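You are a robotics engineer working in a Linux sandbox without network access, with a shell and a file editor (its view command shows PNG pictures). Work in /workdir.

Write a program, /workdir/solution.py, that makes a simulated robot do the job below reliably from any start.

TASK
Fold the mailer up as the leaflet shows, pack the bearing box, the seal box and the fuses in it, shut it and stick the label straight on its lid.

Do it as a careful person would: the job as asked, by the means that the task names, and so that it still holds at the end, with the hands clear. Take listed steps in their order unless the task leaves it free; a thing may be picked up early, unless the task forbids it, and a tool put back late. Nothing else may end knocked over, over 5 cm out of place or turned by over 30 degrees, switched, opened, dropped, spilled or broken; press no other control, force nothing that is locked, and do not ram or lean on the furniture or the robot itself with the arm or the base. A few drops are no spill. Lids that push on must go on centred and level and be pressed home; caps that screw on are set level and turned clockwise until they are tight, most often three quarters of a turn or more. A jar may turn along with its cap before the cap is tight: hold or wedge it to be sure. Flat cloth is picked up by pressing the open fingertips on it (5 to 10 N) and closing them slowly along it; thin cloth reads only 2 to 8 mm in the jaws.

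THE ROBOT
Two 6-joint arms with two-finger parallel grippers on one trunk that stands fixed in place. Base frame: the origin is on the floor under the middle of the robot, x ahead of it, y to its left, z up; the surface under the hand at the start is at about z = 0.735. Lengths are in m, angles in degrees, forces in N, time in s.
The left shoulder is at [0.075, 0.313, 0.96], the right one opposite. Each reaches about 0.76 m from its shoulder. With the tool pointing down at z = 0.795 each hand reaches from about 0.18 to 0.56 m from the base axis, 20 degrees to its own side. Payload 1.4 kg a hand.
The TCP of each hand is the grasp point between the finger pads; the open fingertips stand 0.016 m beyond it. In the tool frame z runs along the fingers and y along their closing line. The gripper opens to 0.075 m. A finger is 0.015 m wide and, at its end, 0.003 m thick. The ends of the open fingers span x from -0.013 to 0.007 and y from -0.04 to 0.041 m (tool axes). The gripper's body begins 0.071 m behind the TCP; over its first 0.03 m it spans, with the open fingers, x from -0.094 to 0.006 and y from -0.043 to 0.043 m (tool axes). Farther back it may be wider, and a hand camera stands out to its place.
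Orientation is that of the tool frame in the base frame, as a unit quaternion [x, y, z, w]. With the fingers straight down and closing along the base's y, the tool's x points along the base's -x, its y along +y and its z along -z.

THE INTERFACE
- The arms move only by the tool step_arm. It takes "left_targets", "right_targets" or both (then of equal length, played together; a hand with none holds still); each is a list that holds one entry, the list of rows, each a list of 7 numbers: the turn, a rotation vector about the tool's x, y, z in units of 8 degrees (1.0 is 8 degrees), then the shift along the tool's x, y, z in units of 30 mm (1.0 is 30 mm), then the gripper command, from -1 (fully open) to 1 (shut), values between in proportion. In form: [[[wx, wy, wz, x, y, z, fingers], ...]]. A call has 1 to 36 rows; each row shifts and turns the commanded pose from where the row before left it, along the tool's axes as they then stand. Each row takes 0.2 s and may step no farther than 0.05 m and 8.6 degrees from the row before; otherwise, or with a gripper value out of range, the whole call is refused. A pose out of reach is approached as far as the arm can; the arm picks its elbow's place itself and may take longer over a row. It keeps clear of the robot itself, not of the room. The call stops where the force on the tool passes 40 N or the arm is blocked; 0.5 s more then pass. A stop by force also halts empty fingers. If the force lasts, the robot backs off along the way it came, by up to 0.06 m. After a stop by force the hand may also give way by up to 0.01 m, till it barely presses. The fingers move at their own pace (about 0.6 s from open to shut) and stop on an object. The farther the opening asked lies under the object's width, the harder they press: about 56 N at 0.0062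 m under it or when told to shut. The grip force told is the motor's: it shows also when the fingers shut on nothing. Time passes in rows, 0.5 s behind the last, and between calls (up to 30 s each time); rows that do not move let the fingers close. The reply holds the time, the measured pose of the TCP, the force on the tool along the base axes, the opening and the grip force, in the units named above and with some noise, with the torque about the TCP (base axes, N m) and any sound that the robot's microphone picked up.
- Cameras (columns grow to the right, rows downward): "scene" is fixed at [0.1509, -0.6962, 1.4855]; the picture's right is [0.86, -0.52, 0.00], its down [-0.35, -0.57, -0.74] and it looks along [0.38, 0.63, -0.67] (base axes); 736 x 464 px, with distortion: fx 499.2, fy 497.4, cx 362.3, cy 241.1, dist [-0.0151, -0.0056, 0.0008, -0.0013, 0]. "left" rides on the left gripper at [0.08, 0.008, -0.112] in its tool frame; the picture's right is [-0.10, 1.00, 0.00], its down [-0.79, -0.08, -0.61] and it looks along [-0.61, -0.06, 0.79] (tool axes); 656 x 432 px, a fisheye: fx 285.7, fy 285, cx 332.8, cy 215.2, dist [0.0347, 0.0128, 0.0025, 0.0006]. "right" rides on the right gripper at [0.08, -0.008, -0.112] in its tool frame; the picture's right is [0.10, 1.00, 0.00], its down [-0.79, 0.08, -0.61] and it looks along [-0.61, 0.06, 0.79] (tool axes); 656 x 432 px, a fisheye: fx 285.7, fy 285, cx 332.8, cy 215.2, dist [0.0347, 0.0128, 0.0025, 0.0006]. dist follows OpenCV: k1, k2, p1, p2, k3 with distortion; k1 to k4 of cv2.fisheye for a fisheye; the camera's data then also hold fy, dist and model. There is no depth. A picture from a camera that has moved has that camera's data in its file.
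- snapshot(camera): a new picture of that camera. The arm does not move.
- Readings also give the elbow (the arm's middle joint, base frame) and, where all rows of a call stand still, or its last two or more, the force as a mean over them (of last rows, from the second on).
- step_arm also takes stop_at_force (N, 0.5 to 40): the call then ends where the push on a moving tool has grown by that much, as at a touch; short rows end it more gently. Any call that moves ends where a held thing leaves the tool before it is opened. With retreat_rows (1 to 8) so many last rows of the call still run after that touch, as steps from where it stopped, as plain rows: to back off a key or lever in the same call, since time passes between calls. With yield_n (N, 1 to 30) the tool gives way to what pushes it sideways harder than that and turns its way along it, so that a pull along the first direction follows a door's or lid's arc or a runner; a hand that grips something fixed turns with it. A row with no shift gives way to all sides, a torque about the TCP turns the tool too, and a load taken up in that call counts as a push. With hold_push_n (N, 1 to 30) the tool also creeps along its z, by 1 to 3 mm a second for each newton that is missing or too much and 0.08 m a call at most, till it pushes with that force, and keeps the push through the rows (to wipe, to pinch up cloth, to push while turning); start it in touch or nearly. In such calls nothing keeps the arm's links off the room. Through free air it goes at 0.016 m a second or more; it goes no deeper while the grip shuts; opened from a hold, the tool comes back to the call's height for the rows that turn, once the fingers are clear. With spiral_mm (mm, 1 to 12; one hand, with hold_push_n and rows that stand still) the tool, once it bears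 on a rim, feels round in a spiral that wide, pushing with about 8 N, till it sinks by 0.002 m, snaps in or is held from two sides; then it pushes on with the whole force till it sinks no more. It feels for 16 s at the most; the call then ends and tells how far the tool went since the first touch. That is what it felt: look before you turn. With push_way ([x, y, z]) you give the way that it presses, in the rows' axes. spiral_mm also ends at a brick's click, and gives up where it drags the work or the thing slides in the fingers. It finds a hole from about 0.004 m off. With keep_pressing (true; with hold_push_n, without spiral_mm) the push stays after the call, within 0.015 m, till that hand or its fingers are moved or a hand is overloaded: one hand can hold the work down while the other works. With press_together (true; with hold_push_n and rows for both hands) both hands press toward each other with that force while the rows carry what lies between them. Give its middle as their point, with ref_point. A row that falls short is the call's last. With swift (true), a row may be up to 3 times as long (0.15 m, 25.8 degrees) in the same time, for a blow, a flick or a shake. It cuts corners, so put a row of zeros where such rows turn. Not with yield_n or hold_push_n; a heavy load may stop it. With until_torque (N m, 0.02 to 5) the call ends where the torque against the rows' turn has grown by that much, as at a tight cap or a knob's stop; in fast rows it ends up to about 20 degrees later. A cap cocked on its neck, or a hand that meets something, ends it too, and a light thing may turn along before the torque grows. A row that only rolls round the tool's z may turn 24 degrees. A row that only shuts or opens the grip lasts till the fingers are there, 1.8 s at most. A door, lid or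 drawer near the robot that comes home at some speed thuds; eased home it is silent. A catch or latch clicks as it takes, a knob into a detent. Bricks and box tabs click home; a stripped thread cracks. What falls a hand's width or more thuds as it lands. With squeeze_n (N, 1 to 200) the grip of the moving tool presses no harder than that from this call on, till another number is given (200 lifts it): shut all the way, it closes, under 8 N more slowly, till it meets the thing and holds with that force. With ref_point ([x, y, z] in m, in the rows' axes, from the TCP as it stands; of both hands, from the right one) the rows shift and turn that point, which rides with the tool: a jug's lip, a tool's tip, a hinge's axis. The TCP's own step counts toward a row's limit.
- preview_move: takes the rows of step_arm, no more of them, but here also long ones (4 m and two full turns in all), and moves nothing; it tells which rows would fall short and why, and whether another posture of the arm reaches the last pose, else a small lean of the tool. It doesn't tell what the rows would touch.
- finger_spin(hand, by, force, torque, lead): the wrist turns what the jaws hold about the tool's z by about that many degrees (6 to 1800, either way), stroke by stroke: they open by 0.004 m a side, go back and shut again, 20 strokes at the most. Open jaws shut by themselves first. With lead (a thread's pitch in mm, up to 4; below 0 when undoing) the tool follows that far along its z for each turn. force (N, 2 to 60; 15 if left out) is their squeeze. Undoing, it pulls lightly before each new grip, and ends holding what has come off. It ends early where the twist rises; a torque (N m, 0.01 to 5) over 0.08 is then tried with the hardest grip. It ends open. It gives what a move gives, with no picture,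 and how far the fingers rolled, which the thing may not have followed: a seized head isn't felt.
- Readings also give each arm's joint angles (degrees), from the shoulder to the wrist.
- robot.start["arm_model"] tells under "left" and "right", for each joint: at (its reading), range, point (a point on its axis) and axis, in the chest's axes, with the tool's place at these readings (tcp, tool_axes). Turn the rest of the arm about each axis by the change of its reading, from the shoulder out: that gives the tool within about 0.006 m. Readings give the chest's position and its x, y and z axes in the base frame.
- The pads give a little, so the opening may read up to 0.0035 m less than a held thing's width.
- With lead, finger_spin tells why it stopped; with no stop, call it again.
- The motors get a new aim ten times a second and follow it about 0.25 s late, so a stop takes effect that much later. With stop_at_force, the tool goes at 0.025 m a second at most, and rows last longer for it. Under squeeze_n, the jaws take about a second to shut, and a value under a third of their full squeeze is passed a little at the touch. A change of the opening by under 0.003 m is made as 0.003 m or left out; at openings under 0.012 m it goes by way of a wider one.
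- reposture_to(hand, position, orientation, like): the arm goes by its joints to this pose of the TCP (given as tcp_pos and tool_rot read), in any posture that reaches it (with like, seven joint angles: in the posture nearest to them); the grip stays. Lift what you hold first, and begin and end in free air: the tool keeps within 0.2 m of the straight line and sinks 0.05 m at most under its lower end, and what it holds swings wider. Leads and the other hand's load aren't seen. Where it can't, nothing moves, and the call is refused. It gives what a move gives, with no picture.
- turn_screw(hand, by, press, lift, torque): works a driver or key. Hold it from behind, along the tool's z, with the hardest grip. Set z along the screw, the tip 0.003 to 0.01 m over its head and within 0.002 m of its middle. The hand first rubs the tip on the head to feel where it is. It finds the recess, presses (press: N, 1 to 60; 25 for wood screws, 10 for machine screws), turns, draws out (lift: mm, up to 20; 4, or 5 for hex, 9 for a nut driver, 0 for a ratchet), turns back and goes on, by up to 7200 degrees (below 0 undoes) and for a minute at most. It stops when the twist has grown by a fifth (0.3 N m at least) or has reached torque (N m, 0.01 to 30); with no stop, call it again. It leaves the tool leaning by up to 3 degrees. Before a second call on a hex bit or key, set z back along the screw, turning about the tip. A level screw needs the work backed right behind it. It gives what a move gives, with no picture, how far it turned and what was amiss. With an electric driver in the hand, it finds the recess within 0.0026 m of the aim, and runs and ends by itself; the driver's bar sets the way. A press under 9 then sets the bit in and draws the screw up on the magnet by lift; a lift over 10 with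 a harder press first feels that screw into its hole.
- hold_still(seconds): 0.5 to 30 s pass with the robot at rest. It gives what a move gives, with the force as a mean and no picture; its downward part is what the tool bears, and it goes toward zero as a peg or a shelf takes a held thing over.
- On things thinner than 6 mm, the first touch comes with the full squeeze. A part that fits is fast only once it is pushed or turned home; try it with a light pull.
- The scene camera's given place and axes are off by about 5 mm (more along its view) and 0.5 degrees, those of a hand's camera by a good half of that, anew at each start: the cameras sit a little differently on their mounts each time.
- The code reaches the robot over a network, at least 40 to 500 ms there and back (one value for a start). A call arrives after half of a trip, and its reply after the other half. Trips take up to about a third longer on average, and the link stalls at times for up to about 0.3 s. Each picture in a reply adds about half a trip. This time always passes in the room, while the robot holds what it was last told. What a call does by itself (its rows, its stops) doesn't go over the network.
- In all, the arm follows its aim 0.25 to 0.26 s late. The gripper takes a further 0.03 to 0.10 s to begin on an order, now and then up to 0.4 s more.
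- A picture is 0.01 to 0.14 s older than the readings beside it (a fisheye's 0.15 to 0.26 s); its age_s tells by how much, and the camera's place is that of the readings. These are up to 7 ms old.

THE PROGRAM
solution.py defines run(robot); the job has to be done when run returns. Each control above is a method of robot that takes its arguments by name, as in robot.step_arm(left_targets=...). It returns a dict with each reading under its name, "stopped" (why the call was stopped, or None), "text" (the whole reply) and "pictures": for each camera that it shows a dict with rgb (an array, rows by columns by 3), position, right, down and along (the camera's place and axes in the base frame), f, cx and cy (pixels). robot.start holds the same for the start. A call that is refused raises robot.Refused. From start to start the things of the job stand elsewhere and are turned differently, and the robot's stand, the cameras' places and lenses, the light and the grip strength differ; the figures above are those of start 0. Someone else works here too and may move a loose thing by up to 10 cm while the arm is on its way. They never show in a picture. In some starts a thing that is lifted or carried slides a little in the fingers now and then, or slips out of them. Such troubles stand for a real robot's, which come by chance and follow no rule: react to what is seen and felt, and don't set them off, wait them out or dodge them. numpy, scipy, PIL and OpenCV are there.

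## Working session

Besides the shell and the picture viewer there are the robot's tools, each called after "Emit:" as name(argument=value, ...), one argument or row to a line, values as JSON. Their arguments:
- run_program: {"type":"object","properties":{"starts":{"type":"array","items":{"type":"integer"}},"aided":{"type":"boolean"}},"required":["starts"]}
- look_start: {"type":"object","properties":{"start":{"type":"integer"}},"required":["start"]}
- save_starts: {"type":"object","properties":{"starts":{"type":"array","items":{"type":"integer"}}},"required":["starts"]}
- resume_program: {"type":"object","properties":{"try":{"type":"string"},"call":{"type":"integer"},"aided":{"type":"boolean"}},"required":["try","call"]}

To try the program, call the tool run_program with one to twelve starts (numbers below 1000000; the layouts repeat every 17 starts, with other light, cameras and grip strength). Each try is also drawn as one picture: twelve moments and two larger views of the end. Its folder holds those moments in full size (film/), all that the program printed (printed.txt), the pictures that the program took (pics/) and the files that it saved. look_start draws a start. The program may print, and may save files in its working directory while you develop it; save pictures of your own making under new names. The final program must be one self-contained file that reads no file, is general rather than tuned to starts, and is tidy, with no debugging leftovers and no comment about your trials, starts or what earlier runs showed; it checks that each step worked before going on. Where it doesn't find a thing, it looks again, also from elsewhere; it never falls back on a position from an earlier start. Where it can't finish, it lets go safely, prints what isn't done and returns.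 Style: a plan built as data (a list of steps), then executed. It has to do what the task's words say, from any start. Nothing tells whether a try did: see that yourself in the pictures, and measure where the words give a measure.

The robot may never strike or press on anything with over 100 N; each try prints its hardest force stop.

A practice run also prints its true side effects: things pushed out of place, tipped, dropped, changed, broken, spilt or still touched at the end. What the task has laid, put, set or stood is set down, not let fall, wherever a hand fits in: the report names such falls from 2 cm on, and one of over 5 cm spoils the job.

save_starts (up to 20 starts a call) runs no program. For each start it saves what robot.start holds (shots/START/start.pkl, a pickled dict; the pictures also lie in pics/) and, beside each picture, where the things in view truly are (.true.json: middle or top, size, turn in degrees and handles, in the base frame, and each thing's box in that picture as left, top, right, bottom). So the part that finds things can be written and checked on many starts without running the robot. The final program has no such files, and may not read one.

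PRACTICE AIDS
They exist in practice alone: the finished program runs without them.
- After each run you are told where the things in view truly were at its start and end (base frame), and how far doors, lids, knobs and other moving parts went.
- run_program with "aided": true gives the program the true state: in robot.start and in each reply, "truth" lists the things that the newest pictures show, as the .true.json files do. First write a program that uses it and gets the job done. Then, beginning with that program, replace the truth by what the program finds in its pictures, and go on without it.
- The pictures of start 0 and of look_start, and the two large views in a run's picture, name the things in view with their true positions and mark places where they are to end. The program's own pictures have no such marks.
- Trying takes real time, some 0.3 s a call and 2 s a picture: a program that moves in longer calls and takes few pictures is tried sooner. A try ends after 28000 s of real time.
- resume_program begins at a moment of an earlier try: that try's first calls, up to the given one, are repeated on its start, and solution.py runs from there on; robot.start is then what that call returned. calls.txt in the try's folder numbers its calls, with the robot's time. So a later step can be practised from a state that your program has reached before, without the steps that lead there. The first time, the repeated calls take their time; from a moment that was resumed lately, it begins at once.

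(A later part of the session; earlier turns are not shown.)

```bash
cd /workdir; ls -la . src dev
```

```text
.:
total 92
drwxr-xr-x  9 agent agent  4096 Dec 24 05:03 .
drwxr-xr-x 22 root  root   4096 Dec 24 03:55 ..
drwxr-xr-x  2 agent agent  4096 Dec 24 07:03 dev
-rw-r--r--  1 agent agent    74 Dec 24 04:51 mk.sh
drwxr-xr-x  2 agent agent  4096 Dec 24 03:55 pics
drwxr-xr-x 58 agent agent  4096 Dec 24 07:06 runs
drwxr-xr-x 19 agent agent  4096 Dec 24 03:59 shots
-rw-r--r--  1 agent agent 44978 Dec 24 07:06 solution.py
drwxr-xr-x  2 agent agent  4096 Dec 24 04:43 src
drwxr-xr-x  3 agent agent  4096 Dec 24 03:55 start0
drwxr-xr-x  2 agent agent  4096 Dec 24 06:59 tmp

dev:
total 184
drwxr-xr-x 2 agent agent  4096 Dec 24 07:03 .
drwxr-xr-x 9 agent agent  4096 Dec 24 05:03 ..
-rw-r--r-- 1 agent agent  2751 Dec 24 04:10 cal1.py
-rw-r--r-- 1 agent agent  2568 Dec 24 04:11 cal2.py
-rw-r--r-- 1 agent agent  2659 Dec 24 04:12 cal3.py
-rw-r--r-- 1 agent agent   743 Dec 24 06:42 chk.py
-rw-r--r-- 1 agent agent  2039 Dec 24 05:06 dry.py
-rw-r--r-- 1 agent agent  1392 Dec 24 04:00 e1.py
-rw-r--r-- 1 agent agent   290 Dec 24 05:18 e10.py
-rw-r--r-- 1 agent agent   415 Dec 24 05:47 e11.py
-rw-r--r-- 1 agent agent   487 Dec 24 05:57 e12.py
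-rw-r--r-- 1 agent agent   265 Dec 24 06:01 e13.py
-rw-r--r-- 1 agent agent   337 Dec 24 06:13 e14.py
-rw-r--r-- 1 agent agent   758 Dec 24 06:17 e15.py
-rw-r--r-- 1 agent agent   417 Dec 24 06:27 e16.py
-rw-r--r-- 1 agent agent   377 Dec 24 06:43 e17.py
-rw-r--r-- 1 agent agent   360 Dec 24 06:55 e18.py
-rw-r--r-- 1 agent agent  1502 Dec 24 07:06 e19.py
-rw-r--r-- 1 agent agent  1275 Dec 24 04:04 e2.py
-rw-r--r-- 1 agent agent  1241 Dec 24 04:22 e3.py
-rw-r--r-- 1 agent agent   917 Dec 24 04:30 e4.py
-rw-r--r-- 1 agent agent  1752 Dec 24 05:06 e5.py
-rw-r--r-- 1 agent agent   798 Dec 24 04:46 e6.py
-rw-r--r-- 1 agent agent   918 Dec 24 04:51 e7.py
-rw-r--r-- 1 agent agent  1228 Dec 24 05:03 e8.py
-rw-r--r-- 1 agent agent  2049 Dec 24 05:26 e9.py
-rw-r--r-- 1 agent agent   427 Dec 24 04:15 env.py
-rw-r--r-- 1 agent agent  3724 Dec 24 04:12 fit0.py
-rw-r--r-- 1 agent agent  1031 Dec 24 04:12 fit1.py
-rw-r--r-- 1 agent agent   571 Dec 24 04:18 kp.py
-rw-r--r-- 1 agent agent  5507 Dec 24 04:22 lab.py
-rw-r--r-- 1 agent agent  3795 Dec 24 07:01 lab2.py
-rw-r--r-- 1 agent agent  4478 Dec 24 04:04 lib0.py
-rw-r--r-- 1 agent agent   675 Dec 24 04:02 mont.py
-rw-r--r-- 1 agent agent   765 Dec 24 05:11 ov.py
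-rw-r--r-- 1 agent agent 15811 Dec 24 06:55 prim.py
-rw-r--r-- 1 agent agent  1170 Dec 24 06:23 t.py
-rw-r--r-- 1 agent agent   625 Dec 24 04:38 top.py
-rw-r--r-- 1 agent agent   912 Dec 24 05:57 top2.py
-rw-r--r-- 1 agent agent  1886 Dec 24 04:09 util.py
-rw-r--r-- 1 agent agent   912 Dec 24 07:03 zoom.py

src:
total 44
drwxr-xr-x 2 agent agent 4096 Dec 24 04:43 .
drwxr-xr-x 9 agent agent 4096 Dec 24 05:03 ..
-rw-r--r-- 1 agent agent 2193 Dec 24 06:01 a_geom.py
-rw-r--r-- 1 agent agent 4291 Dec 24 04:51 b_arm.py
-rw-r--r-- 1 agent agent 3044 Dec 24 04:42 c_mailer.py
-rw-r--r-- 1 agent agent 4705 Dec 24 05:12 d_room.py
-rw-r--r-- 1 agent agent 7807 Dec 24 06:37 e_motion.py
-rw-r--r-- 1 agent agent 1830 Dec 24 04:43 f_bench.py
```

```bash
cd /workdir; cat src/a_geom.py src/b_arm.py src/c_mailer.py
```

```text
import re
from collections import namedtuple
from functools import cached_property

import cv2
import numpy as np
from scipy.spatial.distance import cdist
from scipy.spatial.transform import Rotation

HANDS = ("left", "right")
SIDE = {"left": 1, "right": -1}
OTHER = {"left": "right", "right": "left"}


# ---------------------------------------------------------------- geometry

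def unit(v):
    v = np.asarray(v, float)
    return v / np.linalg.norm(v, axis=-1, keepdims=True)


def rot(vector):
    return cv2.Rodrigues(np.asarray(vector, float))[0]


def rotvec(R):
    return Rotation.from_matrix(R).as_rotvec() if R[0, 0] + R[1, 1] + R[2, 2] < 0 else _small_rotvec(R)


def _small_rotvec(R):
    v = 0.5 * np.array([R[2, 1] - R[1, 2], R[0, 2] - R[2, 0], R[1, 0] - R[0, 1]])
    s = np.sqrt(v @ v)
    return v if s < 1e-9 else v * np.arctan2(s, 0.5 * (R[0, 0] + R[1, 1] + R[2, 2] - 1)) / s


def rot_x(degrees):
    return rot([np.radians(degrees), 0, 0])


def rot_y(degrees):
    return rot([0, np.radians(degrees), 0])


def rot_z(degrees):
    return rot([0, 0, np.radians(degrees)])


def sind(degrees):
    return np.sin(np.radians(degrees))


def cosd(degrees):
    return np.cos(np.radians(degrees))


def pose(R=np.eye(3), p=(0, 0, 0)):
    T = np.eye(4)
    T[:3, :3], T[:3, 3] = R, p
    return T


def shift(x, y, z):
    return pose(p=(x, y, z))


def nudge(six):
    """A pose from a rotation vector and a shift."""
    return pose(rot(six[:3]), six[3:])


def inverse(T):
    return pose(T[:3, :3].T, -T[:3, :3].T @ T[:3, 3])


def carry(T, points):
    return np.asarray(points, float) @ T[:3, :3].T + T[:3, 3]


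def between(A, B, t):
    return pose(A[:3, :3] @ rot(t * rotvec(A[:3, :3].T @ B[:3, :3])), A[:3, 3] + t * (B[:3, 3] - A[:3, 3]))


def apart(A, B):
    """Distance and angle in degrees between two poses."""
    return np.linalg.norm(A[:3, 3] - B[:3, 3]), np.degrees(np.linalg.norm(rotvec(A[:3, :3].T @ B[:3, :3])))


def axes(z, x):
    """The orientation with this z axis and its x axis nearest to the given one."""
    z = unit(z)
    x = unit(x - z * np.dot(x, z))
    return np.column_stack([x, np.cross(z, x), z])


DOWN = np.diag([-1.0, 1.0, -1.0])


# ---------------------------------------------------------------- the arms

JOINTS = [0, 1, 3, 4, 5, 6]
TIP = shift(0, 0, 16)
FULL_OPENING = 75.0
LINK_MASSES = np.array([1.4, 1.0, 0.47, 0.4, 0.75])
JOINT_FLEX = np.radians([0, 0.04, 0.0, 0.29, 0.26, 0])
JOINT_PLAY = np.radians([0, 0, 0, 0.09, 0.07, 0])
JOINT_BACKLASH = np.radians([0.13, 0.02, 0, 0.01, 0.02, 0.02])
JOINT_LAG = np.radians([0.14, 0.35, 0.2, 0.32, 0.27, 0.22])
JOINT_STIFFNESS = 1000 * np.array([80, 80, 80, 10.5, 10, 10])
LOAD_FLEX = np.radians([0.035, 0.035, 0.035, 0.28, 0.28, 0.28]) / 1000
READY_POSTURE = np.radians([25, 35, 80, 55, 90, 0])
# The errors of an arm: joint offsets, then turn and shift of its camera, then of its base.
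ERROR_MEAN = np.r_[np.zeros(12), np.radians([0, -0.9, 0]), 0, 0, 0]
ERROR_SPREAD = np.r_[np.radians([0.6, 0.5, 0.5, 4, 3, 4]), [0.005] * 3, [2.2] * 3,
                     np.radians([0.3, 0.4, 0.1]), 14, 8, 6]


def cross(a, b):
    return a[..., [1, 2, 0]] * b[..., [2, 0, 1]] - a[..., [2, 0, 1]] * b[..., [1, 2, 0]]


class Arm:
    """Kinematics of one arm, as its motors read it and as it truly stands."""

    def __init__(self, start, name):
        model = start["arm_model"][name]
        chest = pose(np.array(start["chest axes"]).T, 1000 * np.array(start["chest position"]))
        self.name = name
        self.at = np.radians(model["at"])[JOINTS]
        self.limits = np.radians(model["range"])[JOINTS]
        self.points = carry(chest, 1000 * np.array(model["point"])[JOINTS])
        self.axes = unit(np.array(model["axis"])[JOINTS] @ chest[:3, :3].T)
        tool = chest @ pose(np.array(model["tool_axes"]).T, 1000 * np.array(model["tcp"]))
        self.tool = pose(Rotation.from_matrix(tool[:3, :3]).as_matrix(), tool[:3, 3]) @ TIP
        self.errors = ERROR_MEAN.copy()

    def chain(self, q):
        """The fingertip pose, the joint axes and points on them at these joint angles."""
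        R, t = np.eye(3), np.zeros(3)
        joint_axes, points = np.empty((6, 3)), np.empty((6, 3))
        for i in range(6):
            joint_axes[i], points[i] = R @ self.axes[i], R @ self.points[i] + t
            R = R @ rot(self.axes[i] * (q[i] - self.at[i]))
            t = points[i] - R @ self.points[i]
        return pose(R, t) @ self.tool, joint_axes, points

    def sag(self, q):
        T, joint_axes, p = self.chain(q)
        centres = np.array([(p[1] + p[2]) / 2, (p[2] + p[3]) / 2, (p[3] + p[4]) / 2, p[5], carry(T, [-44, 0, -101])])
        moments = np.array([LINK_MASSES[max(j - 1, 0):] @ (centres[max(j - 1, 0):] - p[j]) for j in range(6)])
        torque = 0.00981 * (joint_axes[:, 1] * moments[:, 0] - joint_axes[:, 0] * moments[:, 1])
        return JOINT_FLEX * torque + JOINT_PLAY * np.tanh(torque / 0.05)

    def base(self, errors):
        foot = pose(p=self.points[0])
        return foot @ nudge(errors[12:]) @ inverse(foot)

    def true_pose(self, q):
        return self.base(self.errors) @ self.chain(q + self.errors[:6] + self.sag(q))[0]

    def _solve(self, T, q, low, high, rounds):
        for _ in range(rounds):
            F, joint_axes, points = self.chain(q)
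            miss = np.concatenate([T[:3, 3] - F[:3, 3], 200 * rotvec(T[:3, :3] @ F[:3, :3].T)])
            if miss @ miss < 1e-4:
                break
            J = np.hstack([cross(joint_axes, F[:3, 3] - points), 200 * joint_axes]).T
            step = np.linalg.solve(J.T @ J + 30 * np.eye(6), J.T @ miss)
            q = np.clip(q + step * min(1, 0.4 / np.abs(step).max()), low, high)
        return q, np.sqrt(miss @ miss)

    def read_angles(self, T, q):
        """The joint angles at which the motors read this fingertip pose."""
        return self._solve(T, q, -np.pi, np.pi, 8)[0]

    def angles_for(self, T, q, margin=2.5, rounds=25):
        """Joint readings near q that truly put the fingertips at T, and by how much they miss."""
        goal = inverse(self.base(self.errors)) @ T
        low, high = self.limits[:, 0] + np.radians(margin), self.limits[:, 1] - np.radians(margin)
        low[2] = max(low[2], np.radians(18 + margin))
        for _ in range(2):
            extra = self.errors[:6] + self.sag(q)
            q, miss = self._solve(goal, q + extra, low + extra, high + extra, rounds)
            q = q - extra
        return q, miss


# ---------------------------------------------------------------- the mailer
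# Its frame lies on the table under the middle of the base: u runs to the lid, v to the left.

CARD = 3.0
Panel = namedtuple("Panel", "parent hinge outward corners")


def both_sides(half):
    return half + [(u, -v) for u, v in reversed(half)]


def cut_blank():
    panels = {
        "base": Panel(None, (0, 0), (1, 0), both_sides([(56.5, 93.3), (-56.5, 93.3)])),
        "front wall": Panel("base", (-56.5, 0), (-1, 0), both_sides([(-56.5, 89.85), (-114.7, 89.85)])),
        "back wall": Panel("base", (56.5, 0), (1, 0), both_sides([(114.4, 89.85), (56.5, 89.85)])),
        "lid": Panel("back wall", (114.4, 0), (1, 0), both_sides([(224.2, 82.1), (114.4, 82.1)])),
        "tuck flap": Panel("lid", (224.2, 0), (1, 0), both_sides(
            [(277.5, 56), (274.5, 67), (266.5, 74.7), (255.5, 77.6), (224.2, 77.6)])),
    }
    ear = [(113, 89.85), (111.5, 116.7), (98.2, 142.6), (64, 142.6), (60, 139), (60, 89.85)]
    wing = [(218.4, 82.1), (203.2, 131.6), (164.5, 131.6), (141.3, 117.2), (129.2, 106.3), (121.1, 95.3), (117, 82.1)]
    for side, sign in SIDE.items():
        for name, parent, corners in (
                ("front ear", "front wall", [(-u, v) for u, v in reversed(ear)]),
                ("back ear", "back wall", ear),
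                ("lid wing", "lid", wing),
                ("outer wall", "base", [(58, 93.3), (58, 151.35), (-58, 151.35), (-58, 93.3)]),
                ("wall top", side + " outer wall", [(54.5, 151.35), (54.5, 158.1), (-54.5, 158.1), (-54.5, 151.35)]),
                ("inner wall", side + " wall top", [(54.3, 158.1), (51, 215.2), (-51, 215.2), (-54.3, 158.1)])):
            mirrored = [(u, sign * v) for u, v in corners][::sign]
            panels[f"{side} {name}"] = Panel(parent, (0, mirrored[0][1]), (0, sign), mirrored)
    return panels


PANELS = cut_blank()
CREASES = [name for name in PANELS if name != "base"]


def crease_line(name):
    """A point of a crease and the axis round which it folds up, in the flat blank."""
    panel = PANELS[name]
    return np.array([*panel.hinge, CARD / 2]), np.array([panel.outward[1], -panel.outward[0], 0.0])


class Mailer:
    """Where the mailer stands and how far each crease is folded, in degrees."""

    def __init__(self, frame, folds=None):
        self.frame = frame
        self.folds = {**dict.fromkeys(CREASES, 0.0), **(folds or {})}

    def folded(self, folds):
        return Mailer(self.frame, {**self.folds, **folds})

    @cached_property
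    def panels(self):
        """For each panel, the pose that takes its points from the flat blank to the room."""
        poses = {"base": self.frame}
        for name in CREASES:
            point, axis = crease_line(name)
            R = rot(axis * np.radians(self.folds[name]))
            poses[name] = poses[PANELS[name].parent] @ pose(R, point - R @ point)
        return poses

    def solids(self):
        return {name: Solid(T, PANELS[name].corners, CARD) for name, T in self.panels.items()}
```

```bash
cd /workdir; cat src/d_room.py src/e_motion.py src/f_bench.py
```

```text
# ---------------------------------------------------------------- keeping clear of things

Solid = namedtuple("Solid", "pose corners height")


def block(T, length, width, height):
    """A box that stands on the origin of T."""
    return Solid(T, both_sides([(length / 2, width / 2), (-length / 2, width / 2)]), height)


def finger_balls():
    balls = []
    for back, flare, radius in ((2, 5, 1.5), (8, 11, 2.2), (15, 18, 3), (23, 26, 4), (32, 36, 5.3),
                                (42, 50, 7), (53, 80, 9), (66, 104, 11)):
        for x in np.linspace(6 - radius, radius - flare, int(np.ceil((6 + flare) / (5 + 1.5 * radius)))):
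            balls.append((x, radius, -back, radius))
    return np.array(balls)


FINGER_BALLS = finger_balls()
PALM_BALLS = np.array(
    [(x, y, -89, 11) for x in np.linspace(-88, -4, 5) for y in np.linspace(-34, 34, 4)]
    + [(-44, 0, -back, 31) for back in (118, 140, 165)]
    + [(x, 0, -131, 11) for x in (0, 20, 40, 60)] + [(85, 0, -133, 22), (-80, 0, -120, 17)])


def hand_balls(T, opening):
    """Balls (centre, radius) that fill a hand whose fingertips are at T."""
    finger = FINGER_BALLS + [0, opening / 2, 0, 0]
    balls = np.vstack([finger, finger * [1, -1, 1, 1], PALM_BALLS])
    return np.column_stack([carry(T, balls[:, :3]), balls[:, 3]])


def arm_balls(arm, q, opening):
    T, joint_axes, (_, shoulder, elbow, wrist, knuckle, _) = arm.chain(q + arm.errors[:6])
    forearm = elbow + rot(joint_axes[2] * np.radians(-35)) @ unit(wrist - elbow) * 80
    links = np.array([(*(shoulder + t * (elbow - shoulder)), 48) for t in (0.25, 0.5, 0.75, 1)]
                     + [(*(forearm + t * (wrist - forearm)), 40) for t in (0, 0.25, 0.5, 0.75, 1)]
                     + [(*knuckle, 40), (*(knuckle + 37 * SIDE[arm.name] * joint_axes[4]), 39),
                        (*carry(T, [-44, 0, -195]), 36)])
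    base = arm.base(arm.errors)
    links[:, :3] = carry(base, links[:, :3])
    return np.vstack([hand_balls(base @ T, opening), links])


def ball_gap(a, b):
    return (cdist(a[:, :3], b[:, :3]) - a[:, 3:] - b[:, 3]).min()


class Obstacles:
    def __init__(self, solids):
        self.names = list(solids)
        self.planes = np.zeros((len(solids), 12, 4))
        for planes, (T, corners, height) in zip(self.planes, solids.values()):
            corners = np.array(corners, float)
            normals = unit((np.roll(corners, -1, 0) - corners)[:, ::-1] * [1, -1])
            sides = np.column_stack([normals, np.zeros(len(corners)), -(normals * corners).sum(1)])
            planes[:] = np.vstack([[0, 0, -1, 0], [0, 0, 1, -height], np.resize(sides, (10, 4))]) @ inverse(T)

    def gaps(self, balls):
        """How far the balls stay from each solid."""
        beyond = self.planes[..., :3] @ balls[:, :3].T + self.planes[..., 3:]
        over, beside = beyond[:, :2].max(1), beyond[:, 2:].max(1)
        distance = np.hypot(over.clip(0), beside.clip(0)) + np.maximum(over, beside).clip(None, 0)
        return (distance - balls[:, 3]).min(1)


def find_route(arm, begin, end, opening, obstacles, other_arm):
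    """Postures that lead from begin to end, clear of the obstacles and the other arm; None if there are none."""
    def survey(q):
        balls = arm_balls(arm, q, opening)
        return balls[0, :3], np.append(obstacles.gaps(balls), ball_gap(balls, other_arm) - 15)

    ends = [survey(begin), survey(end)]

    def clear(a, b):
        count = 2 + int(np.degrees(np.abs(b - a)) @ [8, 8, 7, 5, 4, 2] / 20)
        for t in sorted(np.arange(1, count + 1) / count, key=lambda t: t * 7.3 % 1):
            tip, gaps = survey(a + t * (b - a))
            needed = np.min([np.minimum(g - 2 + 0.2 * np.linalg.norm(tip - p), 22) for p, g in ends], axis=0)
            if (gaps < needed).any():
                return False
        return True

    def near(q, by):
        return arm.angles_for(shift(*by) @ arm.true_pose(q), q, rounds=6)[0]

    if clear(begin, end):
        return [end]
    chance = np.random.default_rng(0)
    exits, entries = [begin], [end]
    for turn in range(120):
        for origin, own, others in ((begin, exits, entries), (end, entries, exits)):
            by = [0, 0, 50 + 50 * turn] if turn < 3 else chance.normal([-30, 70 * SIDE[arm.name], 110], [70, 90, 60])
            via = near(origin if turn < 10 else origin + chance.random() * (others[0] - origin), by)
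            if clear(origin, via):
                own.append(via)
                for other in others:
                    if clear(via, other):
                        middle = [via] if other is others[0] else [via, other]
                        return (middle if own is exits else middle[::-1]) + [end]
    return None


# ---------------------------------------------------------------- moving the hands

NO_FORCE = np.zeros(3)


class Trouble(Exception):
    """A step did not go as it should."""


class Aim(namedtuple("Aim", "pose opening force pad", defaults=(NO_FORCE, 0))):
    """Where a hand is to be and how it is to push. The pad that pushes lies on side -1 or 1 of the tool's y."""

    @property
    def point(self):
        return carry(self.pose, [0, self.pad * self.opening / 2, 0])

    def moved(self, by):
        return self._replace(pose=shift(*by) @ self.pose)

    def toward(self, goal, t):
        return Aim(between(self.pose, goal.pose, t), *(a + t * (b - a) for a, b in zip(self[1:], goal[1:])))


def aim_in(frame, R, point, opening, force=NO_FORCE, pad=0):
    return Aim(frame @ pose(R, point) @ shift(0, -pad * opening / 2, 0), opening, frame[:3, :3] @ force, pad)


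class Hands:
    """Moves the fingertips to true places. The joints are soft, so a push is made by aiming beyond the place."""

    def __init__(self, robot):
        self.robot = robot
        self.reply = robot.start
        self.arms = {hand: Arm(robot.start, hand) for hand in HANDS}
        self.command, self.angles, self.led, self.aims = {}, {}, {}, {}
        self.heading = {hand: np.zeros(6) for hand in HANDS}
        for hand in HANDS:
            self.take_readings(hand)

    def read_pose(self, hand):
        R = Rotation.from_quat(self.reply[hand + "_tool_rot"]).as_matrix()
        return pose(R, 1000 * np.array(self.reply[hand + "_tcp_pos"])) @ TIP

    def read_angles(self, hand):
        return self.arms[hand].read_angles(self.read_pose(hand), np.radians(self.reply[hand + "_joint angles"])[JOINTS])

    def opening(self, hand):
        return 1000 * self.reply[hand + "_grip_width"]

    def take_readings(self, hand):
        self.command[hand], self.angles[hand] = self.read_pose(hand), self.read_angles(hand)
        opening = self.aims[hand].opening if hand in self.aims else self.opening(hand)
        self.aims[hand] = Aim(self.arms[hand].true_pose(self.angles[hand]), opening)

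    def state(self, hand):
        """Where the hand truly is and how it pushes."""
        arm, q, aim = self.arms[hand], self.read_angles(hand), self.aims[hand]
        torque = JOINT_STIFFNESS * (arm.read_angles(self.command[hand], q) - q - JOINT_LAG * self.heading[hand])
        weight = 1 / (JOINT_STIFFNESS * JOINT_LAG)
        force = np.linalg.lstsq(self.levers(hand, q, aim) * weight[:, None], torque * weight, rcond=None)[0]
        return Aim(arm.true_pose(q - self.give(hand, torque)), self.opening(hand), force, aim.pad)

    def levers(self, hand, q, aim):
        T, joint_axes, points = self.arms[hand].chain(q)
        return cross(joint_axes, aim._replace(pose=T).point - points)

    def give(self, hand, torque):
        """How far the links stay behind their motors."""
        return LOAD_FLEX * torque + JOINT_BACKLASH * np.clip(self.heading[hand] + torque / 400, -1, 1)

    def lead(self, hand, q, aim):
        """The pose to command for this aim. A push is eased where the arm would count as blocked."""
        arm, torque = self.arms[hand], self.levers(hand, q, aim) @ aim.force
        for share in 0.96 ** np.arange(40):
            self.led[hand] = (q + JOINT_LAG * self.heading[hand] + share * torque / JOINT_STIFFNESS
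                              + self.give(hand, share * torque))
            command = arm.chain(self.led[hand])[0]
            distance, angle = apart(command, arm.chain(q)[0])
            if distance < min(24 + 4.9 * share * np.linalg.norm(aim.force), 135) and angle < 24:
                break
        return command

    def row(self, hand, q, aim):
        self.heading[hand] = np.clip(self.heading[hand] + (q - self.angles[hand]) / np.radians(0.1), -1, 1)
        command = self.lead(hand, q, aim)
        step = TIP @ inverse(self.command[hand]) @ command @ inverse(TIP)
        turn, slide = np.degrees(rotvec(step[:3, :3])), step[:3, 3]
        share = 1 / max(1, np.linalg.norm(turn) / 8.4, np.linalg.norm(slide) / 48)
        self.command[hand] = self.command[hand] @ inverse(TIP) @ nudge(share * np.r_[np.radians(turn), slide]) @ TIP
        self.angles[hand], self.aims[hand] = q, aim
        return np.r_[share * turn / 8, share * slide / 30, np.clip(1 - 2 * aim.opening / FULL_OPENING, -1, 1)].tolist()

    def play(self, tracks, **options):
        """Runs lists of (joint angles, aim), one entry for each row. It goes on where card slips off the pads."""
        total, done = max(map(len, tracks.values())), 0
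        while done < total:
            count = min(36, total - done)
            rows = {hand + "_targets": [[self.row(hand, *track[min(done + i, len(track) - 1)]) for i in range(count)]]
                    for hand, track in tracks.items()}
            self.reply = self.robot.step_arm(**rows, **options)
            stopped, kept = self.reply["stopped"], {hand: [(self.angles[hand], self.aims[hand])] for hand in HANDS}
            for hand in HANDS:
                if stopped or hand + " hand out of reach" in self.reply["text"]:
                    self.take_readings(hand)
            if stopped and "left the tool" in stopped:
                row = re.search(r"row (\d+)", stopped)
                count = int(row[1]) if row else count
                total, tracks = max(total, done + count + 3), {**kept, **tracks}
            elif stopped or "out of reach" in self.reply["text"]:
                raise Trouble(stopped or "a place was out of reach")
            done += count

    def move(self, pace=10, squeeze=None, **ways):
        """Leads each hand straight through its aims, by about pace mm a row; two hands keep in step."""
        ways = {hand: way if isinstance(way, list) else [way] for hand, way in ways.items()}
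        tracks = {hand: [(self.angles[hand], self.aims[hand])] for hand in ways}
        for leg in range(max(map(len, ways.values()))):
            ends = {hand: (tracks[hand][-1][1], way[min(leg, len(way) - 1)]) for hand, way in ways.items()}
            count = int(np.ceil(max(max(*np.divide(apart(a.pose, b.pose), (pace, min(pace, 6))), 0.5,
                                        np.linalg.norm(a.force - b.force) / 4, abs(a.opening - b.opening) / (1.5 * pace))
                                    for a, b in ends.values())))
            for hand, (begin, end) in ends.items():
                for i in range(1, count + 1):
                    aim = begin.toward(end, i / count)
                    q, miss = self.arms[hand].angles_for(aim.pose, tracks[hand][-1][0])
                    if miss > 8:
                        raise Trouble(f"the {hand} hand cannot reach its aim")
                    tracks[hand].append((q, aim))
        self.play({hand: track[1:] for hand, track in tracks.items()}, **({"squeeze_n": squeeze} if squeeze else {}))

    def swing(self, **routes):
        """Leads each hand by its joints along a route: (list of joint angles, aim at its end)."""
        tracks = {}
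        for hand, (postures, goal) in routes.items():
            arm, tracks[hand] = self.arms[hand], []
            for a, b in zip([self.angles[hand], *postures], postures):
                distance, angle = apart(arm.chain(a)[0], arm.chain(b)[0])
                count = int(np.ceil(max(distance / 36, angle / 7, np.degrees(np.abs(b - a).max()) / 7, 0.5)))
                shares = np.cumsum([0.5] + [1] * (count - 1) + [0.4, 0.1])
                tracks[hand] += [(a + (b - a) * share / shares[-1], goal) for share in shares]
        self.play(tracks)

    def grip(self, hand, opening, squeeze=None):
        self.move(squeeze=squeeze, **{hand: [self.aims[hand]._replace(opening=opening)] * 3})

    def wait(self, seconds):
        self.reply = self.robot.hold_still(seconds=seconds)


# ---------------------------------------------------------------- the bench

TABLE = 735.0
ROBOT_SOLIDS = {"table": block(shift(600, 0, TABLE - 50), 1200, 3000, 50),
                "platform": block(shift(0, 0, 845), 290, 820, 55),
                "column": block(shift(-40, 0, 890), 200, 260, 900)}


def tool(hand, yaw=0, out=0, back=0):
    """Fingers down and turned inward by yaw; the hand then leans out to its own side and back to the robot."""
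    return rot_y(-back) @ rot_x(-SIDE[hand] * out) @ rot_z(-SIDE[hand] * yaw) @ DOWN


class Bench:
    """The hands and what is known of the things before them."""

    def __init__(self, robot):
        self.robot = robot
        self.hands = Hands(robot)
        self.solids = dict(ROBOT_SOLIDS)
        self.mailer = None

    def obstacles(self):
        return Obstacles({**self.solids, **(self.mailer.solids() if self.mailer else {})})

    def balls(self, hand):
        return arm_balls(self.hands.arms[hand], self.hands.angles[hand], self.hands.aims[hand].opening)

    def posture(self, hand, T):
        return self.hands.arms[hand].angles_for(T, READY_POSTURE * [-SIDE[hand], 1, 1, 1, 1, 1])

    def go(self, hand, aim):
        """Takes a hand through free air to this aim."""
        hands = self.hands
        end, miss = self.posture(hand, aim.pose)
        opening = max(aim.opening, hands.aims[hand].opening)
        route = miss < 8 and find_route(hands.arms[hand], hands.angles[hand], end, opening,
                                        self.obstacles(), self.balls(OTHER[hand]))
        if not route:
            raise Trouble(f"the {hand} hand finds no way to its aim")
        hands.swing(**{hand: (route, aim)})

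    def aim(self, R, point, opening, force=NO_FORCE, pad=0):
        return aim_in(self.mailer.frame, R, point, opening, force, pad)
```

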